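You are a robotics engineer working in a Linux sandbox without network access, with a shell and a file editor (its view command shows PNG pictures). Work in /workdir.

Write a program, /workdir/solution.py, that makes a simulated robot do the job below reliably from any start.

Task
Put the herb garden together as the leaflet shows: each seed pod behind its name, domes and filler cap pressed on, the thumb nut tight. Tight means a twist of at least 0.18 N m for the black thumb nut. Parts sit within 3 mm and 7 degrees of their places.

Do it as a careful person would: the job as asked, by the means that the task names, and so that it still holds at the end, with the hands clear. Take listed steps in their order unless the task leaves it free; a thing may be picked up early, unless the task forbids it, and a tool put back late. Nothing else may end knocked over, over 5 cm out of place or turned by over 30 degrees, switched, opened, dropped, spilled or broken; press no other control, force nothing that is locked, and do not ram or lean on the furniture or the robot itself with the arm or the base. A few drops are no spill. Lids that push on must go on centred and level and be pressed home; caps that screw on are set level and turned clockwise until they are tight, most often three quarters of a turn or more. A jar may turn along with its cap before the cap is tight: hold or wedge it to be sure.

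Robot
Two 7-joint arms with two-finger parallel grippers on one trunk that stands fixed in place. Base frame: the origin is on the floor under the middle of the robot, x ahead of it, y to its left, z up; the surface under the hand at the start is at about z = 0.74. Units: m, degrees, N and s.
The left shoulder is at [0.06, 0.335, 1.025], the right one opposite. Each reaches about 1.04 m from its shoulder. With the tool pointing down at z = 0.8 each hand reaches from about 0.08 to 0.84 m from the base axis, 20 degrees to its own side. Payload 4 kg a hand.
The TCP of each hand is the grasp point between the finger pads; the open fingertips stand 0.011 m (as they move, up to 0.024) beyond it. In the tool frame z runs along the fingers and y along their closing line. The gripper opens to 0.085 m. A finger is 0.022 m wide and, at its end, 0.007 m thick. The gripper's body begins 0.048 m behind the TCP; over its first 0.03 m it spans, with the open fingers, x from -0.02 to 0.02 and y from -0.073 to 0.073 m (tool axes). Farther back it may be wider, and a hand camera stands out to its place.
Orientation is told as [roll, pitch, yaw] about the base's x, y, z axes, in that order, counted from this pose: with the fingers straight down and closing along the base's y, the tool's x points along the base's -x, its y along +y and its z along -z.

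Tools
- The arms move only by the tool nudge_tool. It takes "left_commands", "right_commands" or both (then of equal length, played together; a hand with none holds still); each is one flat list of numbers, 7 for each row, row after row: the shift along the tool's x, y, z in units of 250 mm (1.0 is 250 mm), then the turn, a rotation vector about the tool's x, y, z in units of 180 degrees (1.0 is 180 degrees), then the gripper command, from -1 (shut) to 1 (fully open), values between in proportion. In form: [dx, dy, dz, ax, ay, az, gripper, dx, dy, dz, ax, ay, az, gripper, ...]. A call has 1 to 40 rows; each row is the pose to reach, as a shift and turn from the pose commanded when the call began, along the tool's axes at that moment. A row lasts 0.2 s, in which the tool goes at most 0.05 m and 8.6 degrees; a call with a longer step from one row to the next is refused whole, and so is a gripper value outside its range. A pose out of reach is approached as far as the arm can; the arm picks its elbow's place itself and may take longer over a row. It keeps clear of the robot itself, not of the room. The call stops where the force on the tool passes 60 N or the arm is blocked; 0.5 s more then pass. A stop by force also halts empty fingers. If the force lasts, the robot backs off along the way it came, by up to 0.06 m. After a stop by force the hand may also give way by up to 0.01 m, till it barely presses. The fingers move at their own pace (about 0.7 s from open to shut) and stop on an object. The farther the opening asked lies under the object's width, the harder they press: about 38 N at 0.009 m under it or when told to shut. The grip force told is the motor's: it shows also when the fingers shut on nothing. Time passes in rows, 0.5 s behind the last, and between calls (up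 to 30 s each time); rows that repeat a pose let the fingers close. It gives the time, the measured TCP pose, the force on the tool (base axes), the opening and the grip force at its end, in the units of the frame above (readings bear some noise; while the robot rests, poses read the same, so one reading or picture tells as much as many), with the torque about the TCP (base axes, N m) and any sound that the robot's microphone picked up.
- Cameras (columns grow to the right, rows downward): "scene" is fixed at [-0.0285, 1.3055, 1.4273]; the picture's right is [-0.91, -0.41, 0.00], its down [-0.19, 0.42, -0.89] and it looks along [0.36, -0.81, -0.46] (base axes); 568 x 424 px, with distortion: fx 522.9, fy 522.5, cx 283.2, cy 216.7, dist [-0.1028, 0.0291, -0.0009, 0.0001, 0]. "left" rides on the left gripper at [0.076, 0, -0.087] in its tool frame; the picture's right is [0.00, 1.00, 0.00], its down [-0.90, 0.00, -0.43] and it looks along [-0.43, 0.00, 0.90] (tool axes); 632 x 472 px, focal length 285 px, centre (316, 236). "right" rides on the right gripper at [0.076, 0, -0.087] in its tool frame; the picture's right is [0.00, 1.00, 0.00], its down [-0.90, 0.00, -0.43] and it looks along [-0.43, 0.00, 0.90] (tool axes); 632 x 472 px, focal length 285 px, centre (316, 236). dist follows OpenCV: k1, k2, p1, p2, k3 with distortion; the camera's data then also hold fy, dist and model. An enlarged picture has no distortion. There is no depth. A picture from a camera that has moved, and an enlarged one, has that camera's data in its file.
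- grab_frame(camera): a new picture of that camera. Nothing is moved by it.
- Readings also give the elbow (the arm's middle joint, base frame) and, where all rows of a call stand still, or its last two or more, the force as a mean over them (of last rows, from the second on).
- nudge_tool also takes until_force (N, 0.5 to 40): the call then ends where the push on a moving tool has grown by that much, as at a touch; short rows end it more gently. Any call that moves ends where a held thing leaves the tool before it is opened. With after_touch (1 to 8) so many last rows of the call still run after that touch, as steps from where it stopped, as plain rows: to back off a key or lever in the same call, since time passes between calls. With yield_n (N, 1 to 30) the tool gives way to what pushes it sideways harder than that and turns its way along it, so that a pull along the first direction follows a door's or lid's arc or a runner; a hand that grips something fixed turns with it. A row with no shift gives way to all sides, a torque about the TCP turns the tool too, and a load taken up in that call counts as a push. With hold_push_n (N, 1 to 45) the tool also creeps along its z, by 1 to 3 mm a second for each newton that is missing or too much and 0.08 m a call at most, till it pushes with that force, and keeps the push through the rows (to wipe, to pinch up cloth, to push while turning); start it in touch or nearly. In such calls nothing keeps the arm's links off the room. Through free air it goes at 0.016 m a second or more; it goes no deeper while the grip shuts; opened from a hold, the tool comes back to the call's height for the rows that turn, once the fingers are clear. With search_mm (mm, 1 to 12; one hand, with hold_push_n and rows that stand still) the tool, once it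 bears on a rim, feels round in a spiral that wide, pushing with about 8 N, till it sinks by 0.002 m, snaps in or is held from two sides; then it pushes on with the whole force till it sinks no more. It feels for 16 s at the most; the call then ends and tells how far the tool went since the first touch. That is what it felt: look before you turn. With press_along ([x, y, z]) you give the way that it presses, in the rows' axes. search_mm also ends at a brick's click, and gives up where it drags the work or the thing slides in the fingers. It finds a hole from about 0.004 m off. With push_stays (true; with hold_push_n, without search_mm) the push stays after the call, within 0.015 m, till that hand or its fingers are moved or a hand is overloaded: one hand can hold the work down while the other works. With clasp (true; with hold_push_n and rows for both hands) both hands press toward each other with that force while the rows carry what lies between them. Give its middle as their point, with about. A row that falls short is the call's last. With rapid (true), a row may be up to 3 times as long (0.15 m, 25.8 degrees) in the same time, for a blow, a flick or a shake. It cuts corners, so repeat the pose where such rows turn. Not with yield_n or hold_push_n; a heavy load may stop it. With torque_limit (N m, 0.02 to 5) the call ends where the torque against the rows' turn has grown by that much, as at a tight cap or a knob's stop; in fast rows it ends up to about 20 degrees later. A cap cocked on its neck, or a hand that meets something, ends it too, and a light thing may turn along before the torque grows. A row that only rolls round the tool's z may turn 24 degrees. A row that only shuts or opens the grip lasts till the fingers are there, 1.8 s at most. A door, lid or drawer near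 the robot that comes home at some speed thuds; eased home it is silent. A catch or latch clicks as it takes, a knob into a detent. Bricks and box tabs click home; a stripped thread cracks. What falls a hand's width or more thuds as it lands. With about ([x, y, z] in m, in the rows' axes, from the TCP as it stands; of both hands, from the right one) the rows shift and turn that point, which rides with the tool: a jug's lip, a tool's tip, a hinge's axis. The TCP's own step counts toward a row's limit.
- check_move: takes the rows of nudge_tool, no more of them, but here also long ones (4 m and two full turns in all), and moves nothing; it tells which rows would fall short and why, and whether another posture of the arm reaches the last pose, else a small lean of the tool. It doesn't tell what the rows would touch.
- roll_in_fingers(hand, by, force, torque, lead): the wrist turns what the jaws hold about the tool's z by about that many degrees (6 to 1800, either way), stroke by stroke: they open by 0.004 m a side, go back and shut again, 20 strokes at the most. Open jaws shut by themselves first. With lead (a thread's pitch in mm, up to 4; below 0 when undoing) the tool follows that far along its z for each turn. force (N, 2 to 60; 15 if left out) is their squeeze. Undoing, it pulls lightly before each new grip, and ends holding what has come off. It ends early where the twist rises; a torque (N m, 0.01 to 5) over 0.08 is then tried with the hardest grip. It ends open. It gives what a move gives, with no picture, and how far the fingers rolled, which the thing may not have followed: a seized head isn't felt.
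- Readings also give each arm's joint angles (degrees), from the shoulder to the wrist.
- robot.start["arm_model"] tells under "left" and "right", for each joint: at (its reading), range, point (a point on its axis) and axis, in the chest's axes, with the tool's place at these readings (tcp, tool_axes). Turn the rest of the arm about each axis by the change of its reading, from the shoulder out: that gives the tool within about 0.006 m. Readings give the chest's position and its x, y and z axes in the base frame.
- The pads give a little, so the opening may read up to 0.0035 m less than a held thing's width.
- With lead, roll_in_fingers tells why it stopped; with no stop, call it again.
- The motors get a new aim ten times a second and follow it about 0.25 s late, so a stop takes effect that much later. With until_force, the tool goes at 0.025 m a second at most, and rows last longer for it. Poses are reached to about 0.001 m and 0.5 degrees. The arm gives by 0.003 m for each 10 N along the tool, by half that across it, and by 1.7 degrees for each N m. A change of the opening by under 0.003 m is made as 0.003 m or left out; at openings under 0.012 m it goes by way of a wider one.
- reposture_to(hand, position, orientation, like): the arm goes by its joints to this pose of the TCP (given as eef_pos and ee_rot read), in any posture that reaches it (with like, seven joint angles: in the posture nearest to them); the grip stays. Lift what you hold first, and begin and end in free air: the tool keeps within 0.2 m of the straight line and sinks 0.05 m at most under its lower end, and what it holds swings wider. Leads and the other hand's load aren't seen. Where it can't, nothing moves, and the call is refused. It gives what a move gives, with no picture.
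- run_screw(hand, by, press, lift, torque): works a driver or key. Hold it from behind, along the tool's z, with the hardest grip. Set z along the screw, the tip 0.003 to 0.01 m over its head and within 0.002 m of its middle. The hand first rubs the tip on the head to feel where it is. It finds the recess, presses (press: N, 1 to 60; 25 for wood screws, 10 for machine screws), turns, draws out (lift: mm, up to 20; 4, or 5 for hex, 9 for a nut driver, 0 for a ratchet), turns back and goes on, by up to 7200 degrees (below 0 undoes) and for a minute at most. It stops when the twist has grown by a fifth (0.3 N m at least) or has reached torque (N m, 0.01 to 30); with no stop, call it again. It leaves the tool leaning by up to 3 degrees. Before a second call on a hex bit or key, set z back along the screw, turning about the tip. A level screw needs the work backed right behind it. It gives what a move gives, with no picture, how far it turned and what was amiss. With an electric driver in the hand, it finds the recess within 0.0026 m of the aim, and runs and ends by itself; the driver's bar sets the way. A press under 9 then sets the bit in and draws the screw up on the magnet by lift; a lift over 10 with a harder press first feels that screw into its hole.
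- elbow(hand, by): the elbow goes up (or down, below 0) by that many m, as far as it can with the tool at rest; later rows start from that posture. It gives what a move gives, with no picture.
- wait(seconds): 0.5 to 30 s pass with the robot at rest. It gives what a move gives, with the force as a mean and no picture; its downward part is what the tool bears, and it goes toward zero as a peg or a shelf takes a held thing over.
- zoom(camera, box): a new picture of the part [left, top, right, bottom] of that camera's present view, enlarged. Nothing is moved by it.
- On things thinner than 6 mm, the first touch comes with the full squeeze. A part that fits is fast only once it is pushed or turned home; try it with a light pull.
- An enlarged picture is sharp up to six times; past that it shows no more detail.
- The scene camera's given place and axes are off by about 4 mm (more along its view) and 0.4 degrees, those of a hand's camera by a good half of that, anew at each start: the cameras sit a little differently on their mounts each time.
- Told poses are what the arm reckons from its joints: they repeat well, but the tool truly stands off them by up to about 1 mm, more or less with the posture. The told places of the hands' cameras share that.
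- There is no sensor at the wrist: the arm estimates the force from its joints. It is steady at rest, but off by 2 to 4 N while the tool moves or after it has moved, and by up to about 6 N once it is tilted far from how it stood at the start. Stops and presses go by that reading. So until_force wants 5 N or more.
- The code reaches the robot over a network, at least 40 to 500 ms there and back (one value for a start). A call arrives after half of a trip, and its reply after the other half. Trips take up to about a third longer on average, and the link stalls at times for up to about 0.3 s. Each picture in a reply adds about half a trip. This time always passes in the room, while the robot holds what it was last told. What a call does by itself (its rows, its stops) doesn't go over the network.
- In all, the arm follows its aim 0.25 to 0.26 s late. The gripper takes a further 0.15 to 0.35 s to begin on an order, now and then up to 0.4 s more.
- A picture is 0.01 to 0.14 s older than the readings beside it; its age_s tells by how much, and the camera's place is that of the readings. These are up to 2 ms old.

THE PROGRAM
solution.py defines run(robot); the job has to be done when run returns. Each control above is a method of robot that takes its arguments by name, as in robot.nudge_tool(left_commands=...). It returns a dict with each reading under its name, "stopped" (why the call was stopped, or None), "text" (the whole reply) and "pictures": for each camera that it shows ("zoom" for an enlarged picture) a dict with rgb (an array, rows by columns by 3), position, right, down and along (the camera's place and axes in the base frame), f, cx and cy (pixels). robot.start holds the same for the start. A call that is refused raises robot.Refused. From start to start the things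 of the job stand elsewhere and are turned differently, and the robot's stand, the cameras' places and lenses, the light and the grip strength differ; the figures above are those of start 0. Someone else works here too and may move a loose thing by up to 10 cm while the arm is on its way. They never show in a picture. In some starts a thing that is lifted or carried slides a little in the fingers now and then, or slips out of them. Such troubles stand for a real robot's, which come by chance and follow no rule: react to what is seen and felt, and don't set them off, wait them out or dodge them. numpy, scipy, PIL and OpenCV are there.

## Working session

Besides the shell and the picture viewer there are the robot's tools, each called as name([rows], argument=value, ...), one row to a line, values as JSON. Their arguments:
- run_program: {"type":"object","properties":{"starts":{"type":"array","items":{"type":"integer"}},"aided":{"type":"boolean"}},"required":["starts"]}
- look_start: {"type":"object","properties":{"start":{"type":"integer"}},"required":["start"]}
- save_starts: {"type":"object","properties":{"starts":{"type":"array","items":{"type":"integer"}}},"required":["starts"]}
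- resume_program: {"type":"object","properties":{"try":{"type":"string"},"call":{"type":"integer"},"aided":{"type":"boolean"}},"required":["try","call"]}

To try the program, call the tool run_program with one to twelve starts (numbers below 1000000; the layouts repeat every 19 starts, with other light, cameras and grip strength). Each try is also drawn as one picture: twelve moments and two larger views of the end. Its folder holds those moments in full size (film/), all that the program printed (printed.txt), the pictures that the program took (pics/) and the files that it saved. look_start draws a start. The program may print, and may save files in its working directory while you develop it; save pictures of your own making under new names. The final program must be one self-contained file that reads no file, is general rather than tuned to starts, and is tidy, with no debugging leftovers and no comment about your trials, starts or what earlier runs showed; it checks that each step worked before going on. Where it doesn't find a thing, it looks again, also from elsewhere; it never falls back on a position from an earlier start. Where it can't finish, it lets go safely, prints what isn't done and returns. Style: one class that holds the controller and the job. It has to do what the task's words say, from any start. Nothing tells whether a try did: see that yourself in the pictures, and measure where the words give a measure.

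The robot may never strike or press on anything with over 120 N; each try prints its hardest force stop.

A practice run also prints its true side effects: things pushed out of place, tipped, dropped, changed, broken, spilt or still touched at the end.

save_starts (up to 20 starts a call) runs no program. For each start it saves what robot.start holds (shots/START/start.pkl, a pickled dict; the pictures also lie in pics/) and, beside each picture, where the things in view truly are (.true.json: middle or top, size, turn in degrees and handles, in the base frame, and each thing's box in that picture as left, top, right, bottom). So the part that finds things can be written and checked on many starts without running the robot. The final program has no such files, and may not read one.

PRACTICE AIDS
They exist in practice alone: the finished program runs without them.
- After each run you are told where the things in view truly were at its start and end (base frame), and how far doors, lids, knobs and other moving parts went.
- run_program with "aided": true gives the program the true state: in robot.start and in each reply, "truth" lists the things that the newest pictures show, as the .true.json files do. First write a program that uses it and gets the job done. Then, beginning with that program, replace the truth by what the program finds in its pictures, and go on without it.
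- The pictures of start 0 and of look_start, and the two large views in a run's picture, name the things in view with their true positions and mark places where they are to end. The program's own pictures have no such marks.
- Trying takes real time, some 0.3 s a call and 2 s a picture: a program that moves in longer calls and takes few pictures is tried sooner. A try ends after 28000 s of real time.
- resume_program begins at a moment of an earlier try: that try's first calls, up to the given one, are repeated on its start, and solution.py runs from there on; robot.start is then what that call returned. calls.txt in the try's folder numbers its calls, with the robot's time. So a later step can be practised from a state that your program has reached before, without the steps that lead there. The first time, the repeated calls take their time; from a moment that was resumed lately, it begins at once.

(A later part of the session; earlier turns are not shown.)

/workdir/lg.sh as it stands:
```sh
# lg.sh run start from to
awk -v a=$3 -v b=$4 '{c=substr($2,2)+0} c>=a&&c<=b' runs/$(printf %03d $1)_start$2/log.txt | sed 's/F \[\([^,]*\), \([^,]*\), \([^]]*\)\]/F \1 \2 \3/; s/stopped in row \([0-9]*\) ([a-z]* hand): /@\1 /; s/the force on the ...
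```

run_program(starts=[117,118,119,120,121,122,123,124,125,126,127,128])

```text
start 117: the program ran to its end; ended at 795 s after 382 calls; force stops 0; side effects: none; picture: runs/057_start117/film.png
truly, at the start (base frame, m): herb trough middle [0.564, 0.045, 0.776], turned -90.0 degrees; grey planter deck middle [0.394, 0.053, 0.755], turned -84.0 degrees; net basket middle [0.414, -0.497, 0.768], turned 133.0 degrees; green basil pod middle [0.488, -0.174, 0.767], turned -73.0 degrees; net basket middle [0.783, 0.015, 0.768], turned 66.0 degrees; purple chive pod middle [0.338, -0.206, 0.767], turned -31.0 degrees; net basket middle [0.769, -0.368, 0.768], turned 70.0 degrees; yellow dill pod middle [0.706, -0.252, 0.767], turned -107.0 degrees; net basket middle [0.607, -0.2, 0.768], turned -134.0 degrees; red thyme pod middle [0.47, -0.283, 0.767], turned 131.0 degrees; orange dipstick middle [0.623, 0.239, 0.775], turned -139.0 degrees; lamp post middle [0.62, 0.295, 0.836], turned -90.0 degrees; white lamp hood middle [0.502, 0.483, 0.75], turned 143.0 degrees; clear dome middle [0.359, -0.314, 0.758], turned -65.0 degrees; clear dome middle [0.455, -0.368, 0.758], turned 50.0 degrees; clear dome middle [0.546, -0.374, 0.758], turned -101.0 degrees
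truly, at the end (base frame, m): herb trough middle [0.554, 0.045, 0.776], turned -90.0 degrees; grey planter deck middle [0.537, 0.045, 0.819], turned -90.0 degrees; net basket middle [0.53, 0.162, 0.798], turned -151.0 degrees; green basil pod middle [0.53, 0.162, 0.813], turned -42.0 degrees; net basket middle [0.529, -0.071, 0.798], turned 94.0 degrees; purple chive pod middle [0.529, 0.097, 0.813], turned -13.0 degrees; net basket middle [0.529, -0.006, 0.798], turned 117.0 degrees; yellow dill pod middle [0.53, -0.005, 0.813], turned -74.0 degrees; net basket middle [0.529, 0.096, 0.798], turned -104.0 degrees; red thyme pod middle [0.528, -0.07, 0.813], turned 161.0 degrees; orange dipstick middle [0.573, 0.128, 0.795], turned -95.0 degrees; lamp post middle [0.613, 0.044, 0.861], turned -90.0 degrees; white lamp hood middle [0.565, 0.043, 0.929], turned -90.0 degrees; clear dome middle [0.53, 0.162, 0.837], turned 22.0 degrees; clear dome middle [0.529, 0.096, 0.837], turned 95.0 degrees; clear dome middle [0.529, -0.006, 0.837], turned -54.0 degrees
The herb garden is put together.

start 118: the program ran to its end; ended at 680 s after 396 calls; force stops 0; side effects: none; picture: runs/057_start118/film.png
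truly, at the start (base frame, m): herb trough middle [0.674, 0.126, 0.776], turned -86.0 degrees; grey planter deck middle [0.498, 0.095, 0.755], turned -88.0 degrees; net basket middle [0.584, -0.431, 0.768], turned 98.0 degrees; green basil pod middle [0.657, -0.201, 0.767], turned -79.0 degrees; net basket middle [0.869, 0.051, 0.768], turned -89.0 degrees; purple chive pod middle [0.439, -0.18, 0.767], turned 58.0 degrees; net basket middle [0.815, -0.076, 0.768], turned -158.0 degrees; yellow dill pod middle [0.728, -0.223, 0.767], turned 175.0 degrees; net basket middle [0.628, -0.119, 0.768], turned -128.0 degrees; red thyme pod middle [0.491, -0.138, 0.767], turned -96.0 degrees; orange dipstick middle [0.812, 0.144, 0.775], turned -173.0 degrees; lamp post middle [0.72, 0.345, 0.836], turned -90.0 degrees; white lamp hood middle [0.659, 0.509, 0.75], turned -156.0 degrees; clear dome middle [0.473, -0.323, 0.758], turned -74.0 degrees; clear dome middle [0.568, -0.272, 0.758], turned -90.0 degrees; clear dome middle [0.646, -0.293, 0.758], turned -19.0 degrees
truly, at the end (base frame, m): herb trough middle [0.528, 0.074, 0.776], turned -86.0 degrees; grey planter deck middle [0.51, 0.072, 0.819], turned -86.0 degrees; net basket middle [0.493, 0.188, 0.798], turned 162.0 degrees; green basil pod middle [0.493, 0.187, 0.813], turned -44.0 degrees; net basket middle [0.511, -0.043, 0.798], turned -144.0 degrees; purple chive pod middle [0.498, 0.123, 0.813], turned 83.0 degrees; net basket middle [0.505, 0.022, 0.798], turned -93.0 degrees; yellow dill pod middle [0.504, 0.022, 0.813], turned -133.0 degrees; net basket middle [0.497, 0.123, 0.798], turned -138.0 degrees; red thyme pod middle [0.511, -0.042, 0.813], turned -96.0 degrees; orange dipstick middle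 [0.539, 0.158, 0.795], turned 72.0 degrees; lamp post middle [0.586, 0.079, 0.861], turned -86.0 degrees; white lamp hood middle [0.538, 0.075, 0.929], turned -86.0 degrees; clear dome middle [0.493, 0.188, 0.837], turned -25.0 degrees; clear dome middle [0.497, 0.123, 0.837], turned -39.0 degrees; clear dome middle [0.505, 0.022, 0.837], turned 29.0 degrees
The herb garden is put together.

start 119: the program ran to its end; ended at 743 s after 402 calls; force stops 0; side effects: none; picture: runs/057_start119/film.png
truly, at the start (base frame, m): herb trough middle [0.555, -0.088, 0.776], turned -87.0 degrees; grey planter deck middle [0.388, -0.121, 0.755], turned -88.0 degrees; net basket middle [0.403, -0.334, 0.768], turned -107.0 degrees; green basil pod middle [0.511, -0.361, 0.767], turned -62.0 degrees; net basket middle [0.484, -0.585, 0.768], turned 101.0 degrees; purple chive pod middle [0.329, -0.409, 0.767], turned 167.0 degrees; net basket middle [0.599, -0.361, 0.768], turned 107.0 degrees; yellow dill pod middle [0.698, -0.379, 0.767], turned -110.0 degrees; net basket middle [0.704, -0.185, 0.768], turned -88.0 degrees; red thyme pod middle [0.501, -0.421, 0.767], turned -105.0 degrees; orange dipstick middle [0.801, -0.079, 0.775], turned -118.0 degrees; lamp post middle [0.62, 0.145, 0.836], turned -90.0 degrees; white lamp hood middle [0.543, 0.273, 0.75], turned -10.0 degrees; clear dome middle [0.415, -0.427, 0.758], turned 89.0 degrees; clear dome middle [0.366, -0.525, 0.758], turned -93.0 degrees; clear dome middle [0.583, -0.438, 0.758], turned -90.0 degrees
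truly, at the end (base frame, m): herb trough middle [0.497, -0.083, 0.776], turned -87.0 degrees; grey planter deck middle [0.48, -0.083, 0.819], turned -87.0 degrees; net basket middle [0.465, 0.033, 0.798], turned -56.0 degrees; green basil pod middle [0.464, 0.033, 0.813], turned -10.0 degrees; net basket middle [0.468, -0.033, 0.798], turned 177.0 degrees; purple chive pod middle [0.468, -0.034, 0.813], turned -146.0 degrees; net basket middle [0.473, -0.134, 0.798], turned 140.0 degrees; yellow dill pod middle [0.473, -0.134, 0.813], turned -76.0 degrees; net basket middle [0.478, -0.199, 0.798], turned -85.0 degrees; red thyme pod middle [0.479, -0.199, 0.813], turned -72.0 degrees; orange dipstick middle [0.512, 0.002, 0.795], turned 5.0 degrees; lamp post middle [0.556, -0.08, 0.861], turned -87.0 degrees; white lamp hood middle [0.508, -0.082, 0.929], turned -87.0 degrees; clear dome middle [0.468, -0.033, 0.837], turned 135.0 degrees; clear dome middle [0.465, 0.033, 0.837], turned -15.0 degrees; clear dome middle [0.473, -0.134, 0.837], turned -57.0 degrees
The herb garden is put together.

start 120: the program ran to its end; ended at 718 s after 407 calls; force stops 0; side effects: none; picture: runs/057_start120/film.png
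truly, at the start (base frame, m): herb trough middle [0.65, -0.098, 0.776], turned 95.0 degrees; grey planter deck middle [0.469, -0.082, 0.755], turned -91.0 degrees; net basket middle [0.451, -0.364, 0.768], turned -112.0 degrees; green basil pod middle [0.659, -0.358, 0.767], turned -80.0 degrees; net basket middle [0.531, -0.351, 0.768], turned -29.0 degrees; purple chive pod middle [0.431, -0.445, 0.767], turned -107.0 degrees; net basket middle [0.853, -0.579, 0.768], turned -72.0 degrees; yellow dill pod middle [0.726, -0.402, 0.767], turned -67.0 degrees; net basket middle [0.771, -0.33, 0.768], turned -68.0 degrees; red thyme pod middle [0.527, -0.434, 0.767], turned -113.0 degrees; orange dipstick middle [0.514, 0.243, 0.775], turned -173.0 degrees; lamp post middle [0.72, 0.145, 0.836], turned -90.0 degrees; white lamp hood middle [0.645, 0.354, 0.75], turned -177.0 degrees; clear dome middle [0.448, -0.545, 0.758], turned -79.0 degrees; clear dome middle [0.551, -0.55, 0.758], turned -146.0 degrees; clear dome middle [0.643, -0.452, 0.758], turned 27.0 degrees
truly, at the end (base frame, m): herb trough middle [0.546, -0.058, 0.776], turned 95.0 degrees; grey planter deck middle [0.565, -0.056, 0.819], turned 95.0 degrees; net basket middle [0.583, -0.171, 0.798], turned -91.0 degrees; green basil pod middle [0.583, -0.17, 0.813], turned -53.0 degrees; net basket middle [0.577, -0.106, 0.798], turned 10.0 degrees; purple chive pod middle [0.578, -0.105, 0.813], turned -37.0 degrees; net basket middle [0.564, 0.062, 0.798], turned 37.0 degrees; yellow dill pod middle [0.57, -0.005, 0.813], turned -29.0 degrees; net basket middle [0.57, -0.005, 0.798], turned -18.0 degrees; red thyme pod middle [0.563, 0.062, 0.813], turned -64.0 degrees; orange dipstick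 middle [0.535, -0.142, 0.795], turned 147.0 degrees; lamp post middle [0.488, -0.063, 0.861], turned -85.0 degrees; white lamp hood middle [0.536, -0.06, 0.929], turned 95.0 degrees; clear dome middle [0.583, -0.171, 0.837], turned -27.0 degrees; clear dome middle [0.577, -0.106, 0.837], turned -92.0 degrees; clear dome middle [0.57, -0.005, 0.837], turned 80.0 degrees
The herb garden is put together.

start 121: the program ran to its end; ended at 868 s after 415 calls; force stops 0; side effects: none; picture: runs/057_start121/film.png
truly, at the start (base frame, m): herb trough middle [0.711, -0.078, 0.776], turned 4.0 degrees; grey planter deck middle [0.463, 0.027, 0.755], turned -91.0 degrees; net basket middle [0.456, -0.234, 0.768], turned 153.0 degrees; green basil pod middle [0.557, -0.348, 0.767], turned -123.0 degrees; net basket middle [0.452, -0.489, 0.768], turned -7.0 degrees; purple chive pod middle [0.418, -0.307, 0.767], turned 138.0 degrees; net basket middle [0.586, -0.243, 0.768], turned 112.0 degrees; yellow dill pod middle [0.656, -0.233, 0.767], turned -116.0 degrees; net basket middle [0.757, -0.403, 0.768], turned -104.0 degrees; red thyme pod middle [0.488, -0.347, 0.767], turned -154.0 degrees; orange dipstick middle [0.609, 0.205, 0.775], turned 157.0 degrees; lamp post middle [0.67, 0.245, 0.836], turned -90.0 degrees; white lamp hood middle [0.516, 0.464, 0.75], turned 16.0 degrees; clear dome middle [0.391, -0.405, 0.758], turned -79.0 degrees; clear dome middle [0.507, -0.415, 0.758], turned -84.0 degrees; clear dome middle [0.597, -0.435, 0.758], turned -77.0 degrees
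truly, at the end (base frame, m): herb trough middle [0.55, -0.061, 0.776], turned 4.0 degrees; grey planter deck middle [0.553, -0.08, 0.819], turned 4.0 degrees; net basket middle [0.504, -0.091, 0.798], turned 156.0 degrees; green basil pod middle [0.438, -0.096, 0.813], turned -87.0 degrees; net basket middle [0.438, -0.096, 0.798], turned 63.0 degrees; purple chive pod middle [0.504, -0.091, 0.813], turned 156.0 degrees; net basket middle [0.603, -0.085, 0.798], turned 117.0 degrees; yellow dill pod middle [0.604, -0.086, 0.813], turned -94.0 degrees; net basket middle [0.669, -0.079, 0.798], turned -71.0 degrees; red thyme pod middle [0.668, -0.079, 0.813], turned -137.0 degrees; orange dipstick middle [0.468, -0.05, 0.795], turned 85.0 degrees; lamp post middle [0.546, -0.002, 0.861], turned -86.0 degrees; white lamp hood middle [0.55, -0.05, 0.929], turned 4.0 degrees; clear dome middle [0.438, -0.096, 0.837], turned -29.0 degrees; clear dome middle [0.504, -0.091, 0.837], turned -52.0 degrees; clear dome middle [0.603, -0.085, 0.837], turned -41.0 degrees
The herb garden is put together.

start 122: the program ran to its end; ended at 681 s after 403 calls; force stops 0; side effects: none; picture: runs/057_start122/film.png
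truly, at the start (base frame, m): herb trough middle [0.549, -0.045, 0.776], turned -90.0 degrees; grey planter deck middle [0.386, -0.084, 0.755], turned -92.0 degrees; net basket middle [0.399, -0.29, 0.768], turned 170.0 degrees; green basil pod middle [0.469, -0.278, 0.767], turned -108.0 degrees; net basket middle [0.754, -0.094, 0.768], turned -47.0 degrees; purple chive pod middle [0.373, -0.36, 0.767], turned -59.0 degrees; net basket middle [0.598, -0.275, 0.768], turned 97.0 degrees; yellow dill pod middle [0.733, -0.37, 0.767], turned -129.0 degrees; net basket middle [0.682, -0.187, 0.768], turned -105.0 degrees; red thyme pod middle [0.529, -0.312, 0.767], turned 72.0 degrees; orange dipstick middle [0.686, 0.273, 0.775], turned 71.0 degrees; lamp post middle [0.62, 0.195, 0.836], turned -90.0 degrees; white lamp hood middle [0.474, 0.304, 0.75], turned -178.0 degrees; clear dome middle [0.44, -0.537, 0.758], turned -80.0 degrees; clear dome middle [0.444, -0.438, 0.758], turned 48.0 degrees; clear dome middle [0.549, -0.437, 0.758], turned -115.0 degrees
truly, at the end (base frame, m): herb trough middle [0.536, -0.03, 0.776], turned -91.0 degrees; grey planter deck middle [0.519, -0.029, 0.819], turned -91.0 degrees; net basket middle [0.512, 0.087, 0.798], turned -160.0 degrees; green basil pod middle [0.512, 0.088, 0.813], turned -82.0 degrees; net basket middle [0.51, -0.144, 0.798], turned -31.0 degrees; purple chive pod middle [0.512, 0.022, 0.813], turned -21.0 degrees; net basket middle [0.512, 0.022, 0.798], turned 151.0 degrees; yellow dill pod middle [0.513, -0.079, 0.813], turned -99.0 degrees; net basket middle [0.512, -0.079, 0.798], turned -88.0 degrees; red thyme pod middle [0.511, -0.144, 0.813], turned 86.0 degrees; orange dipstick middle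 [0.556, 0.053, 0.795], turned 55.0 degrees; lamp post middle [0.595, -0.031, 0.861], turned -91.0 degrees; white lamp hood middle [0.547, -0.03, 0.929], turned -91.0 degrees; clear dome middle [0.512, 0.087, 0.837], turned -4.0 degrees; clear dome middle [0.512, 0.022, 0.837], turned 107.0 degrees; clear dome middle [0.512, -0.079, 0.837], turned -66.0 degrees
Trying again, as the basket slipped out of the fingers.
The herb garden is put together.

start 123: the program ran to its end; ended at 738 s after 380 calls; force stops 0; side effects: none; picture: runs/057_start123/film.png
truly, at the start (base frame, m): herb trough middle [0.495, -0.052, 0.776], turned -89.0 degrees; grey planter deck middle [0.298, 0.0, 0.755], turned -101.0 degrees; net basket middle [0.501, -0.283, 0.768], turned 157.0 degrees; green basil pod middle [0.382, -0.324, 0.767], turned -123.0 degrees; net basket middle [0.37, -0.58, 0.768], turned 107.0 degrees; purple chive pod middle [0.261, -0.368, 0.767], turned -101.0 degrees; net basket middle [0.268, -0.561, 0.768], turned 29.0 degrees; yellow dill pod middle [0.576, -0.398, 0.767], turned -8.0 degrees; net basket middle [0.629, -0.302, 0.768], turned -177.0 degrees; red thyme pod middle [0.259, -0.263, 0.767], turned -55.0 degrees; orange dipstick middle [0.603, 0.145, 0.775], turned -52.0 degrees; lamp post middle [0.52, 0.195, 0.836], turned -90.0 degrees; white lamp hood middle [0.362, 0.425, 0.75], turned 7.0 degrees; clear dome middle [0.256, -0.475, 0.758], turned -77.0 degrees; clear dome middle [0.351, -0.429, 0.758], turned -60.0 degrees; clear dome middle [0.442, -0.469, 0.758], turned -88.0 degrees
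truly, at the end (base frame, m): herb trough middle [0.493, -0.056, 0.776], turned -86.0 degrees; grey planter deck middle [0.475, -0.056, 0.819], turned -86.0 degrees; net basket middle [0.47, -0.106, 0.798], turned 175.0 degrees; green basil pod middle [0.458, 0.06, 0.813], turned -75.0 degrees; net basket middle [0.463, -0.006, 0.798], turned -174.0 degrees; purple chive pod middle [0.462, -0.005, 0.813], turned -52.0 degrees; net basket middle [0.458, 0.059, 0.798], turned 124.0 degrees; yellow dill pod middle [0.47, -0.105, 0.813], turned 26.0 degrees; net basket middle [0.476, -0.174, 0.798], turned -134.0 degrees; red thyme pod middle [0.475, -0.173, 0.813], turned -42.0 degrees; orange dipstick middle [0.505, 0.029, 0.795], turned -62.0 degrees; lamp post middle [0.551, -0.051, 0.861], turned -86.0 degrees; white lamp hood middle [0.503, -0.055, 0.929], turned -86.0 degrees; clear dome middle [0.458, 0.059, 0.837], turned -2.0 degrees; clear dome middle [0.463, -0.006, 0.837], turned 4.0 degrees; clear dome middle [0.47, -0.106, 0.837], turned -24.0 degrees
The herb garden is put together.

start 124: the program ran to its end; ended at 716 s after 382 calls; force stops 0; side effects: none; picture: runs/057_start124/film.png
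truly, at the start (base frame, m): herb trough middle [0.588, 0.13, 0.776], turned -90.0 degrees; grey planter deck middle [0.43, 0.1, 0.755], turned -91.0 degrees; net basket middle [0.535, -0.095, 0.768], turned -65.0 degrees; green basil pod middle [0.703, -0.154, 0.767], turned -33.0 degrees; net basket middle [0.784, -0.401, 0.768], turned -14.0 degrees; purple chive pod middle [0.429, -0.239, 0.767], turned 22.0 degrees; net basket middle [0.41, -0.111, 0.768], turned -152.0 degrees; yellow dill pod middle [0.782, -0.208, 0.767], turned -67.0 degrees; net basket middle [0.46, -0.413, 0.768], turned 125.0 degrees; red thyme pod middle [0.548, -0.251, 0.767], turned 156.0 degrees; orange dipstick middle [0.722, 0.094, 0.775], turned -39.0 degrees; lamp post middle [0.67, 0.345, 0.836], turned -90.0 degrees; white lamp hood middle [0.567, 0.529, 0.75], turned -85.0 degrees; clear dome middle [0.428, -0.331, 0.758], turned -89.0 degrees; clear dome middle [0.513, -0.333, 0.758], turned -93.0 degrees; clear dome middle [0.591, -0.313, 0.758], turned -90.0 degrees
truly, at the end (base frame, m): herb trough middle [0.46, 0.099, 0.776], turned -90.0 degrees; grey planter deck middle [0.441, 0.098, 0.819], turned -90.0 degrees; net basket middle [0.434, 0.048, 0.798], turned -76.0 degrees; green basil pod middle [0.435, 0.216, 0.813], turned 5.0 degrees; net basket middle [0.434, -0.018, 0.798], turned 47.0 degrees; purple chive pod middle [0.433, 0.15, 0.813], turned 55.0 degrees; net basket middle [0.434, 0.215, 0.798], turned -124.0 degrees; yellow dill pod middle [0.434, 0.049, 0.813], turned -3.0 degrees; net basket middle [0.433, 0.15, 0.798], turned -175.0 degrees; red thyme pod middle [0.435, -0.018, 0.813], turned -178.0 degrees; orange dipstick middle [0.477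, 0.182, 0.795], turned -144.0 degrees; lamp post middle [0.519, 0.099, 0.861], turned -90.0 degrees; white lamp hood middle [0.471, 0.099, 0.929], turned -90.0 degrees; clear dome middle [0.434, 0.215, 0.837], turned -32.0 degrees; clear dome middle [0.433, 0.15, 0.837], turned -47.0 degrees; clear dome middle [0.434, 0.048, 0.837], turned -46.0 degrees
The herb garden is put together.

start 125: the program ran to its end; ended at 719 s after 393 calls; force stops 0; side effects: none; picture: runs/057_start125/film.png
truly, at the start (base frame, m): herb trough middle [0.506, -0.083, 0.776], turned -93.0 degrees; grey planter deck middle [0.332, -0.072, 0.755], turned -92.0 degrees; net basket middle [0.316, -0.345, 0.768], turned 28.0 degrees; green basil pod middle [0.401, -0.375, 0.767], turned -67.0 degrees; net basket middle [0.47, -0.307, 0.768], turned -123.0 degrees; purple chive pod middle [0.383, -0.311, 0.767], turned 164.0 degrees; net basket middle [0.688, -0.092, 0.768], turned -62.0 degrees; yellow dill pod middle [0.711, -0.404, 0.767], turned 33.0 degrees; net basket middle [0.691, -0.253, 0.768], turned 105.0 degrees; red thyme pod middle [0.306, -0.41, 0.767], turned 8.0 degrees; orange dipstick middle [0.447, 0.228, 0.775], turned -19.0 degrees; lamp post middle [0.57, 0.145, 0.836], turned -90.0 degrees; white lamp hood middle [0.368, 0.373, 0.75], turned 9.0 degrees; clear dome middle [0.349, -0.577, 0.758], turned -92.0 degrees; clear dome middle [0.385, -0.446, 0.758], turned 4.0 degrees; clear dome middle [0.487, -0.498, 0.758], turned -90.0 degrees
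truly, at the end (base frame, m): herb trough middle [0.492, -0.088, 0.776], turned -90.0 degrees; grey planter deck middle [0.474, -0.087, 0.819], turned -90.0 degrees; net basket middle [0.466, 0.028, 0.798], turned 71.0 degrees; green basil pod middle [0.467, 0.028, 0.813], turned -13.0 degrees; net basket middle [0.466, -0.037, 0.798], turned -93.0 degrees; purple chive pod middle [0.466, -0.036, 0.813], turned -166.0 degrees; net basket middle [0.466, -0.137, 0.798], turned -63.0 degrees; yellow dill pod middle [0.466, -0.136, 0.813], turned 63.0 degrees; net basket middle [0.465, -0.203, 0.798], turned 119.0 degrees; red thyme pod middle [0.465, -0.203, 0.813], turned 40.0 degrees; orange dipstick middle [0.51, -0.004, 0.795], turned 26.0 degrees; lamp post middle [0.551, -0.089, 0.861], turned -90.0 degrees; white lamp hood middle [0.503, -0.089, 0.929], turned -90.0 degrees; clear dome middle [0.466, 0.028, 0.837], turned -18.0 degrees; clear dome middle [0.466, -0.037, 0.837], turned 65.0 degrees; clear dome middle [0.466, -0.137, 0.837], turned -45.0 degrees
The herb garden is put together.

start 126: the program ran to its end; ended at 680 s after 398 calls; force stops 0; side effects: none; picture: runs/057_start126/film.png
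truly, at the start (base frame, m): herb trough middle [0.607, 0.059, 0.776], turned -5.0 degrees; grey planter deck middle [0.33, 0.095, 0.755], turned -83.0 degrees; net basket middle [0.497, -0.436, 0.768], turned 41.0 degrees; green basil pod middle [0.63, -0.086, 0.767], turned -113.0 degrees; net basket middle [0.49, -0.111, 0.768], turned -106.0 degrees; purple chive pod middle [0.306, -0.159, 0.767], turned -76.0 degrees; net basket middle [0.684, -0.249, 0.768], turned 145.0 degrees; yellow dill pod middle [0.46, -0.209, 0.767], turned -111.0 degrees; net basket middle [0.689, -0.372, 0.768], turned -177.0 degrees; red thyme pod middle [0.388, -0.178, 0.767], turned -53.0 degrees; orange dipstick middle [0.485, 0.221, 0.775], turned 82.0 degrees; lamp post middle [0.57, 0.345, 0.836], turned -90.0 degrees; white lamp hood middle [0.513, 0.504, 0.75], turned 168.0 degrees; clear dome middle [0.307, -0.243, 0.758], turned -94.0 degrees; clear dome middle [0.396, -0.299, 0.758], turned -108.0 degrees; clear dome middle [0.537, -0.207, 0.758], turned -178.0 degrees
truly, at the end (base frame, m): herb trough middle [0.528, 0.048, 0.776], turned -5.0 degrees; grey planter deck middle [0.526, 0.031, 0.819], turned -5.0 degrees; net basket middle [0.476, 0.027, 0.798], turned 96.0 degrees; green basil pod middle [0.41, 0.032, 0.813], turned -88.0 degrees; net basket middle [0.41, 0.033, 0.798], turned -81.0 degrees; purple chive pod middle [0.477, 0.027, 0.813], turned -64.0 degrees; net basket middle [0.574, 0.017, 0.798], turned 173.0 degrees; net basket middle [0.642, 0.012, 0.798], turned -122.0 degrees; orange dipstick middle [0.447, 0.075, 0.795], turned 64.0 degrees; lamp post middle [0.534, 0.107, 0.861], turned -95.0 degrees; white lamp hood middle [0.529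, 0.059, 0.929], turned -7.0 degrees; clear dome middle [0.41, 0.033, 0.837], turned -77.0 degrees; clear dome middle [0.476, 0.027, 0.837], turned -72.0 degrees; clear dome middle [0.642, 0.012, 0.837], turned -154.0 degrees; clear dome middle [0.574, 0.017, 0.837], turned -45.0 degrees; blue filler cap middle [0.612, 0.057, 0.814], turned 31.0 degrees
The herb garden is put together.

start 127: the program ran to its end; ended at 836 s after 412 calls; force stops 0; side effects: none; picture: runs/057_start127/film.png
truly, at the start (base frame, m): herb trough middle [0.635, -0.007, 0.776], turned -84.0 degrees; grey planter deck middle [0.449, -0.082, 0.755], turned 83.0 degrees; net basket middle [0.439, -0.503, 0.768], turned -141.0 degrees; green basil pod middle [0.575, -0.292, 0.767], turned -127.0 degrees; net basket middle [0.556, -0.497, 0.768], turned 110.0 degrees; purple chive pod middle [0.385, -0.299, 0.767], turned -63.0 degrees; net basket middle [0.872, -0.335, 0.768], turned -51.0 degrees; yellow dill pod middle [0.736, -0.292, 0.767], turned 69.0 degrees; net basket middle [0.762, -0.489, 0.768], turned -165.0 degrees; red thyme pod middle [0.631, -0.309, 0.767], turned -72.0 degrees; orange dipstick middle [0.779, -0.085, 0.775], turned 175.0 degrees; lamp post middle [0.67, 0.245, 0.836], turned -90.0 degrees; white lamp hood middle [0.542, 0.482, 0.75], turned -172.0 degrees; clear dome middle [0.475, -0.326, 0.758], turned -158.0 degrees; clear dome middle [0.444, -0.414, 0.758], turned -90.0 degrees; clear dome middle [0.579, -0.405, 0.758], turned 100.0 degrees
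truly, at the end (base frame, m): herb trough middle [0.556, 0.009, 0.776], turned -83.0 degrees; grey planter deck middle [0.537, 0.007, 0.819], turned -82.0 degrees; net basket middle [0.513, 0.121, 0.798], turned -61.0 degrees; green basil pod middle [0.513, 0.12, 0.813], turned -77.0 degrees; net basket middle [0.523, 0.056, 0.798], turned -179.0 degrees; purple chive pod middle [0.524, 0.056, 0.813], turned -7.0 degrees; net basket middle [0.546, -0.109, 0.798], turned 31.0 degrees; yellow dill pod middle [0.534, -0.044, 0.813], turned 105.0 degrees; net basket middle [0.535, -0.045, 0.798], turned -113.0 degrees; red thyme pod middle [0.545, -0.109, 0.813], turned -45.0 degrees; orange dipstick middle [0.561, 0.095, 0.795], turned 33.0 degrees; lamp post middle [0.614, 0.016, 0.861], turned -83.0 degrees; white lamp hood middle [0.566, 0.01, 0.929], turned -82.0 degrees; clear dome middle [0.523, 0.056, 0.837], turned -117.0 degrees; clear dome middle [0.513, 0.121, 0.837], turned -38.0 degrees; clear dome middle [0.535, -0.045, 0.837], turned 136.0 degrees
Trying again, as the dome slipped out of the fingers.
The herb garden is put together.

start 128: the program ran to its end; ended at 841 s after 414 calls; force stops 0; side effects: none; picture: runs/057_start128/film.png
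truly, at the start (base frame, m): herb trough middle [0.569, -0.164, 0.776], turned -18.0 degrees; grey planter deck middle [0.264, -0.057, 0.755], turned -84.0 degrees; net basket middle [0.261, -0.615, 0.768], turned 135.0 degrees; green basil pod middle [0.446, -0.344, 0.767], turned -84.0 degrees; net basket middle [0.573, -0.642, 0.768], turned 96.0 degrees; purple chive pod middle [0.299, -0.396, 0.767], turned -89.0 degrees; net basket middle [0.311, -0.275, 0.768], turned -151.0 degrees; yellow dill pod middle [0.599, -0.363, 0.767], turned -85.0 degrees; net basket middle [0.523, -0.358, 0.768], turned 46.0 degrees; red thyme pod middle [0.247, -0.385, 0.767], turned -84.0 degrees; orange dipstick middle [0.431, 0.001, 0.775], turned 111.0 degrees; lamp post middle [0.52, 0.145, 0.836], turned -90.0 degrees; white lamp hood middle [0.51, 0.324, 0.75], turned -40.0 degrees; clear dome middle [0.247, -0.462, 0.758], turned -176.0 degrees; clear dome middle [0.374, -0.451, 0.758], turned -100.0 degrees; clear dome middle [0.454, -0.465, 0.758], turned -83.0 degrees
truly, at the end (base frame, m): herb trough middle [0.488, -0.106, 0.776], turned -18.0 degrees; grey planter deck middle [0.483, -0.123, 0.819], turned -18.0 degrees; net basket middle [0.372, -0.094, 0.798], turned -138.0 degrees; green basil pod middle [0.372, -0.093, 0.813], turned -42.0 degrees; net basket middle [0.592, -0.166, 0.798], turned 138.0 degrees; purple chive pod middle [0.434, -0.113, 0.813], turned -48.0 degrees; net basket middle [0.433, -0.114, 0.798], turned -123.0 degrees; yellow dill pod middle [0.53, -0.145, 0.813], turned -47.0 degrees; net basket middle [0.529, -0.145, 0.798], turned 88.0 degrees; red thyme pod middle [0.592, -0.167, 0.813], turned -42.0 degrees; orange dipstick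 middle [0.415, -0.062, 0.795], turned 107.0 degrees; lamp post middle [0.506, -0.05, 0.861], turned -108.0 degrees; white lamp hood middle [0.491, -0.095, 0.929], turned -18.0 degrees; clear dome middle [0.372, -0.094, 0.837], turned -103.0 degrees; clear dome middle [0.433, -0.114, 0.837], turned -60.0 degrees; clear dome middle [0.529, -0.145, 0.837], turned -41.0 degrees
Trying again, as the basket slipped out of the fingers.
The herb garden is put together.
```

```bash
cd /workdir; cat chk.py; python chk.py 57 117 118 119 120 121 122 123 124 125 126 127 128; grep -c 'unfold' runs/057_*/log.txt | tr '\n' ' '
```

```text
import sys,re,pickle,cv2,numpy as np
run=int(sys.argv[1]); ims=[]
for s in map(int,sys.argv[2:]):
    L=open(f'runs/{run:03d}_start{s}/log.txt').read().split('\n'); out=[]
    for i,l in enumerate(L):
        if ' resists ' in l:
            a,b=(float(re.search(r'Tz (\S+)',L[i-k])[1]) for k in(2,1)); out.append(round(a-b,2))
    print(s,out,[l.split('locate_hood')[1][:8] for l in L if 'locate_hood' in l and 'view' not in l])
    n=[int(re.search(r'view (\d+)',l)[1]) for l in L if ' view ' in l][-1]
    im=cv2.imdecode(pickle.load(open(f'runs/{run:03d}_start{s}/v{n:03d}.pkl','rb'))['picture']['jpg'],1)[:,:,::-1].copy()
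    cv2.putText(im,str(s),(5,25),0,.9,(0,255,255),2); ims.append(cv2.resize(im,(474,354),interpolation=cv2.INTER_AREA))
while len(ims)%4: ims.append(ims[0]*0)
cv2.imwrite('v/m1.png',np.vstack([np.hstack(ims[i:i+4]) for i in range(0,len(ims),4)]))
117 [0.19, -0.07, 0.55, 0.66, 0.33] [' (-4.1, ', ' (0.6, [']
118 [0.05, 0.04, 0.52, 0.4, 0.27] [' (-4.1, ', ' (0.1, [']
119 [0.12, -0.01, 0.43, 0.64, 0.46] [' (-2.6, ', ' (-0.1, ']
120 [0.02, 0.19, 0.03, 0.03, 0.35, 0.51, 0.12, 0.24, 0.13, 0.26] [' (-2.2, ', ' (-0.3, ']
121 [0.05, 0.1, 0.29, 0.2, 0.61, 0.62, 0.48] [' (-4.0, ', ' (0.1, [']
122 [-0.06, -0.03, 0.46, 0.52, 0.59] [' (-3.5, ', ' (-0.0, ']
123 [-0.01, 0.05, 0.42, 0.52, 0.37] [' (-3.2, ', ' (0.3, [']
124 [0.03, 0.05, 0.52, 0.61, 0.5] [' (-4.0, ', ' (-0.2, ']
125 [0.03, 0.02, 0.03, 0.49, 0.61, 0.69] [' (-4.0, ', ' (0.3, [']
126 [0.03, 0.03, -0.05, 0.64, 0.68] [' (-1.6, ']
127 [0.01, 0.02, 0.44, 0.34, 0.33] [' (-3.0, ', ' (0.2, [']
128 [0.05, 0.0, 0.72, 0.68, 0.5] [' (-4.2, ', ' (0.2, [']
runs/057_start117/log.txt:0 runs/057_start118/log.txt:0 runs/057_start119/log.txt:0 runs/057_start120/log.txt:0 runs/057_start121/log.txt:0 runs/057_start122/log.txt:0 runs/057_start123/log.txt:0 runs/057_start124/log.txt:0 runs/057_start125/log.txt:0 runs/057_start126/log.txt:0 runs/057_start127/log.txt:0 runs/057_start128/log.txt:0 
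```

View /workdir/v/m1.png

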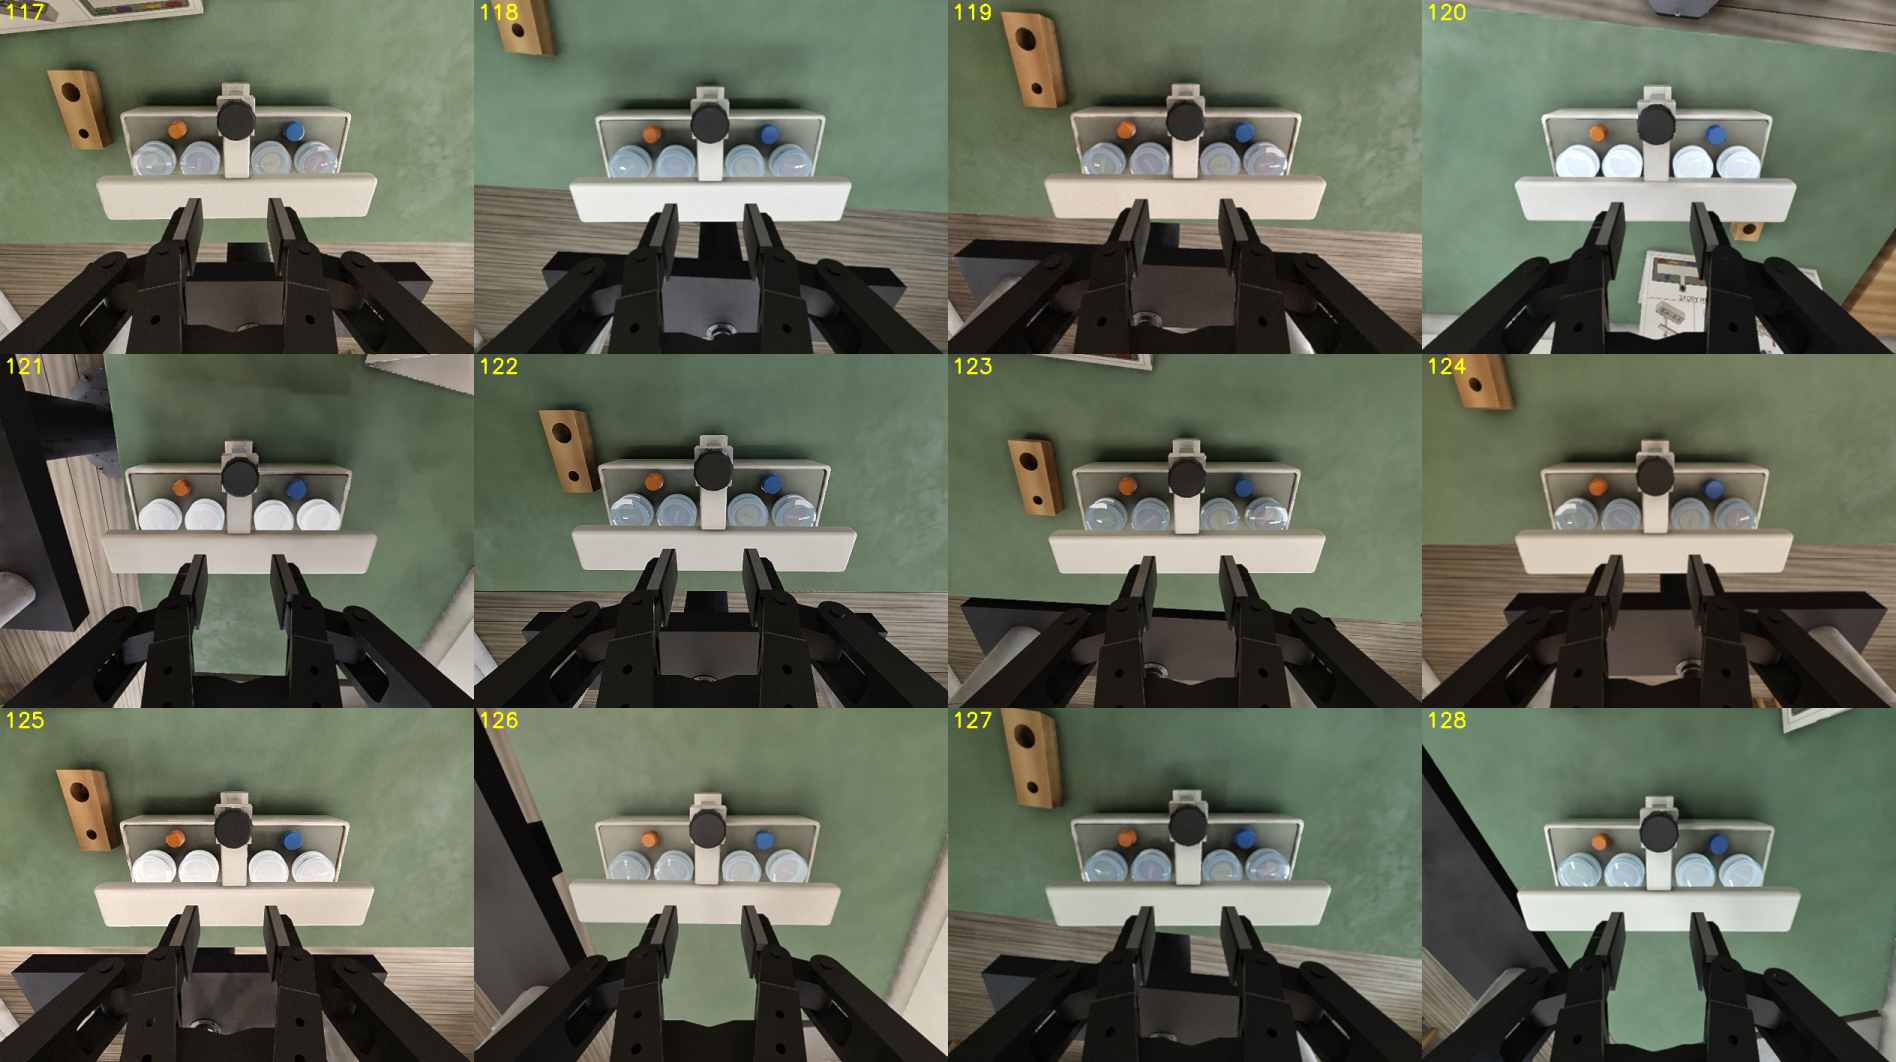

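```bash
cd /workdir; n=$(grep -n 'tighten\|resists' runs/057_start120/log.txt | sed -n 5p | cut -d: -f1); tail -n +$((n-8)) runs/057_start120/log.txt | sed 's/, / /g' | cut -c1-150 | cut -d' ' -f2-; for s in 118 127; do echo; grep -B6 -m1 'retighten  ' runs/057_start$s/log.txt | sed 's/, / /g' | cut -c1-150; done
```

```text
c364 resists False (19s)
c365   . l 1  [489.6 -64.6 967.1] [-0.9 0.2 -96.7] F [0.9 0.0 -0.3] Tz 0.1 g 42.4 0.0 q7 -100.1  
c366   . l 1  [489.3 -64.6 967.2] [-0.7 0.2 -72.7] F [0.5 -0.1 0.2] Tz -0.02 g 42.4 0.1 q7 -121.2  
c367   . l 1  [489.8 -64.3 967.2] [-0.7 0.2 -72.6] F [0.9 0.1 0.2] Tz 0.15 g 29.2 16.9 q7 -121.2  
c368   . l 11 {'torque_limit': 0.18} [490.1 -64.6 967.4] [0.6 -0.7 137.0] F [0.8 -1.4 0.4] Tz -0.1 g 29.6 18.6 q7 -12.5 stopped in row 8 (left han
c369   . l 1  [490.0 -64.8 967.4] [0.6 -0.8 137.0] F [0.8 -1.1 0.3] Tz -0.06 g 29.6 35.7 q7 -12.5  
c370   . l 5  [489.4 -65.8 967.6] [0.9 -0.5 117.8] F [-1.8 -2.9 -0.6] Tz 0.28 g 30.0 36.6 q7 5.0  
c371   . l 1  [490.1 -64.7 967.2] [0.9 -0.5 117.3] F [0.5 -1.0 -0.8] Tz -0.07 g 42.0 0.1 q7 5.6  
c371 resists True (19s)
c372   . l 1  [489.8 -64.7 967.3] [0.7 -0.8 137.3] F [0.5 -0.6 -0.4] Tz 0.05 g 42.0 0.0 q7 -8.6  
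c373   . l 1  [490.1 -64.7 966.9] [0.7 -0.7 137.2] F [0.9 -1.0 -0.1] Tz -0.01 g 29.6 36.8 q7 -8.5  
c374   . l 5  [488.9 -65.5 966.9] [0.8 -0.8 118.3] F [-2.3 0.6 0.7] Tz 0.42 g 29.2 36.7 q7 8.6  
c375   . l 1  [489.4 -64.5 967.0] [0.6 -0.3 117.2] F [-0.2 -0.5 0.5] Tz -0.09 g 42.4 0.0 q7 9.5  
c375 resists True (19s)
c375 tighten  (469s)
c376   . l 2  [489.8 -65.6 1012.1] [0.7 -0.5 117.2] F [-0.2 -1.5 -0.5] Tz -0.3 g 42.4 0.0 q7 10.7  
c377 view 89 left inspect
c377 locate_trough (True (1.0 78 0) [564.3 -57.0 740.0 -0.0 -0.0 94.7] '') (0s)
c377 is_seated ('nut' True [0.96 1.21 0.84] '') (0s)
c377 inspect  (3s)
c378   . l 15  [530.5 -57.9 1036.3] [0.1 0.3 4.7] F [-0.6 -0.9 -0.8] Tz 0.02 g 39.6 0.1 q7 122.0  
c379 view 90 left straighten
c379 locate_hood (-2.2 [0.86 0.91]) (0s)
c379 SPY
c380   . l 5  [533.5 -61.6 970.9] [-0.1 2.9 2.7] F [0.4 -0.2 0.5] Tz -0.11 g 39.6 0.1 q7 122.1  
c381   . l 7 {'until_force': 6} [533.4 -61.4 946.1] [-0.1 2.9 2.7] F [0.0 -0.4 0.9] Tz 0.08 g 39.6 0.0 q7 121.2  
c382   . l 1  [533.5 -61.5 946.0] [-0.1 2.9 2.2] F [0.2 -0.5 1.0] Tz 0.09 g 24.0 36.5 q7 121.7  
c383   . l 5  [532.0 -57.4 946.1] [-0.2 2.7 7.4] F [-1.8 -0.8 1.1] Tz -0.58 g 24.0 37.1 q7 116.6  
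c384   . l 1  [533.0 -57.1 946.2] [0.2 3.0 8.0] F [0.4 -0.5 0.8] Tz -0.03 g 40.4 0.1 q7 116.5  
c385   . l 5  [488.2 -61.7 1007.0] [-0.3 -0.2 7.9] F [1.3 0.5 -1.8] Tz -0.02 g 40.4 0.1 q7 111.6  
c386   . l 1  [488.2 -61.6 1005.7] [-0.3 0.0 7.9] F [0.9 0.1 -1.2] Tz 0.04 g 43.2 0.0 q7 111.6  
c387   . l 2  [489.0 -61.9 997.4] [0.1 -0.1 8.3] F [0.0 -0.3 0.1] Tz 0.05 g 43.2 0.0 q7 111.0  
c388   . l 7 {'until_force': 6} [489.3 -62.3 967.5] [0.2 -0.1 7.9] F [0.4 -0.1 0.6] Tz 0.08 g 43.2 0.1 q7 109.6  
c389   . l 1  [489.0 -62.7 968.4] [0.1 0.0 28.3] F [1.2 -1.7 -0.2] Tz -0.03 g 43.2 0.1 q7 95.5  
c390   . l 1  [488.8 -62.9 968.6] [0.2 0.0 27.7] F [0.5 -1.2 0.6] Tz 0.03 g 30.0 36.6 q7 95.9  
c391   . l 5  [489.4 -62.7 968.5] [-0.1 0.1 8.2] F [0.4 -1.1 0.4] Tz 0.23 g 29.2 36.5 q7 113.8  
c392   . l 1  [489.3 -62.6 968.5] [-0.1 0.1 7.9] F [0.5 -0.3 0.2] Tz 0.11 g 42.4 0.1 q7 114.0  
c392 resists False (17s)
c393   . l 1  [489.4 -62.3 968.1] [0.0 0.3 28.1] F [0.4 -0.8 0.6] Tz 0.03 g 42.4 0.0 q7 100.3  
c394   . l 1  [489.7 -62.4 968.4] [0.0 0.2 28.0] F [0.8 -0.7 1.1] Tz 0.13 g 29.6 36.1 q7 100.3  
c395   . l 5  [489.3 -62.6 968.3] [-0.2 0.1 8.3] F [-0.1 -2.0 0.3] Tz 0.18 g 29.2 36.6 q7 118.0  
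c396   . l 1  [489.3 -62.5 968.1] [-0.2 0.2 8.0] F [-0.3 -1.1 0.2] Tz -0.06 g 42.4 0.1 q7 118.3  
c396 resists False (17s)
c397   . l 1  [488.6 -63.1 968.1] [-0.1 0.3 28.3] F [1.3 -0.3 -0.3] Tz -0.05 g 42.4 0.1 q7 104.5  
c398   . l 1  [488.9 -62.8 968.3] [-0.1 0.3 28.2] F [1.5 -0.1 0.4] Tz -0.05 g 29.6 37.0 q7 104.6  
c399   . l 5  [489.6 -62.8 968.2] [-0.1 0.0 8.4] F [0.2 -0.6 -1.6] Tz 0.12 g 29.2 36.7 q7 122.3  
c400   . l 1  [489.2 -62.7 968.1] [-0.1 0.0 7.9] F [0.2 -0.7 -1.6] Tz -0.01 g 42.4 0.1 q7 122.7  
c400 resists False (17s)
c401   . l 1  [489.5 -62.3 968.7] [0.0 0.1 28.2] F [1.0 0.2 -0.4] Tz -0.1 g 42.4 0.0 q7 109.0  
c402   . l 1  [489.5 -62.6 967.9] [-0.1 0.1 28.1] F [1.4 0.0 0.1] Tz 0.0 g 29.6 37.2 q7 109.1  
c403   . l 5  [489.7 -62.6 967.8] [-0.3 0.1 8.4] F [0.6 -0.8 0.0] Tz 0.17 g 29.6 36.5 q7 126.7  
c404   . l 1  [488.7 -61.8 968.2] [-0.3 0.1 7.9] F [1.1 -0.7 0.1] Tz -0.09 g 42.4 0.2 q7 127.2  
c404 resists True (17s)
c404 retighten  (83s)
c405   . l 5  [530.4 -59.3 1036.3] [0.3 0.0 5.0] F [-0.6 -1.3 -1.4] Tz 0.05 g 39.6 0.0 q7 133.2  
c406 view 91 left straighten
c406 locate_hood (-0.3 [0.86 0.95]) (0s)
c406 SPY
c406 straighten  (118s)
c406 install nut ================ (700s)
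c407   . l 16  [402.0 520.5 1072.5] [0.3 -0.1 118.5] F [0.9 -0.3 -0.8] Tz 0.08 g 39.6 0.1 q7 97.2  

671 c389   . l 7 {'until_force': 6} [583.4 78.0 968.7] [-0.1 0.0 -172.7] F [-1.4 2.4 -0.4] Tz 0.03 g 43.2 0.0 q7 -35.8  
672 c390   . l 1  [583.1 77.8 969.6] [0.1 -0.1 -152.5] F [-3.0 1.8 -0.2] Tz -0.05 g 43.2 0.2 q7 -49.8  
673 c391   . l 1  [583.1 77.6 969.7] [0.1 -0.1 -152.6] F [-3.4 1.9 -1.4] Tz -0.05 g 30.0 39.1 q7 -49.7  
674 c392   . l 5  [583.4 78.3 969.8] [-0.1 -0.3 -172.2] F [-2.1 0.6 2.2] Tz 0.19 g 29.6 38.8 q7 -32.0  
675 c393   . l 1  [583.3 77.7 969.3] [0.0 -0.1 -172.4] F [-1.8 -1.1 1.2] Tz -0.08 g 42.3 0.2 q7 -31.8  
675 c393 resists True (15s)
675 c393 retighten  (26s)

824 c405   . l 7 {'until_force': 6} [611.0 16.8 968.3] [0.0 -0.2 -169.1] F [0.2 -0.7 -0.2] Tz 0.12 g 43.2 0.0 q7 -33.5  
825 c406   . l 1  [611.4 17.1 969.5] [0.2 -0.2 -148.9] F [-0.4 -0.5 -0.7] Tz 0.08 g 43.2 0.1 q7 -48.3  
826 c407   . l 1  [611.5 17.0 969.3] [0.2 -0.2 -149.1] F [-0.4 -0.5 -0.8] Tz 0.08 g 29.3 42.8 q7 -48.2  
828 c408   . l 5  [611.7 16.7 969.3] [0.0 0.2 -168.1] F [1.5 0.1 -0.5] Tz 0.46 g 29.6 42.1 q7 -30.7  
830 c409   . l 1  [611.4 16.2 969.0] [0.0 0.2 -169.1] F [0.2 -0.5 -0.1] Tz 0.13 g 42.0 0.0 q7 -29.7  
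830 c409 resists True (19s)
830 c409 retighten  (31s)
```

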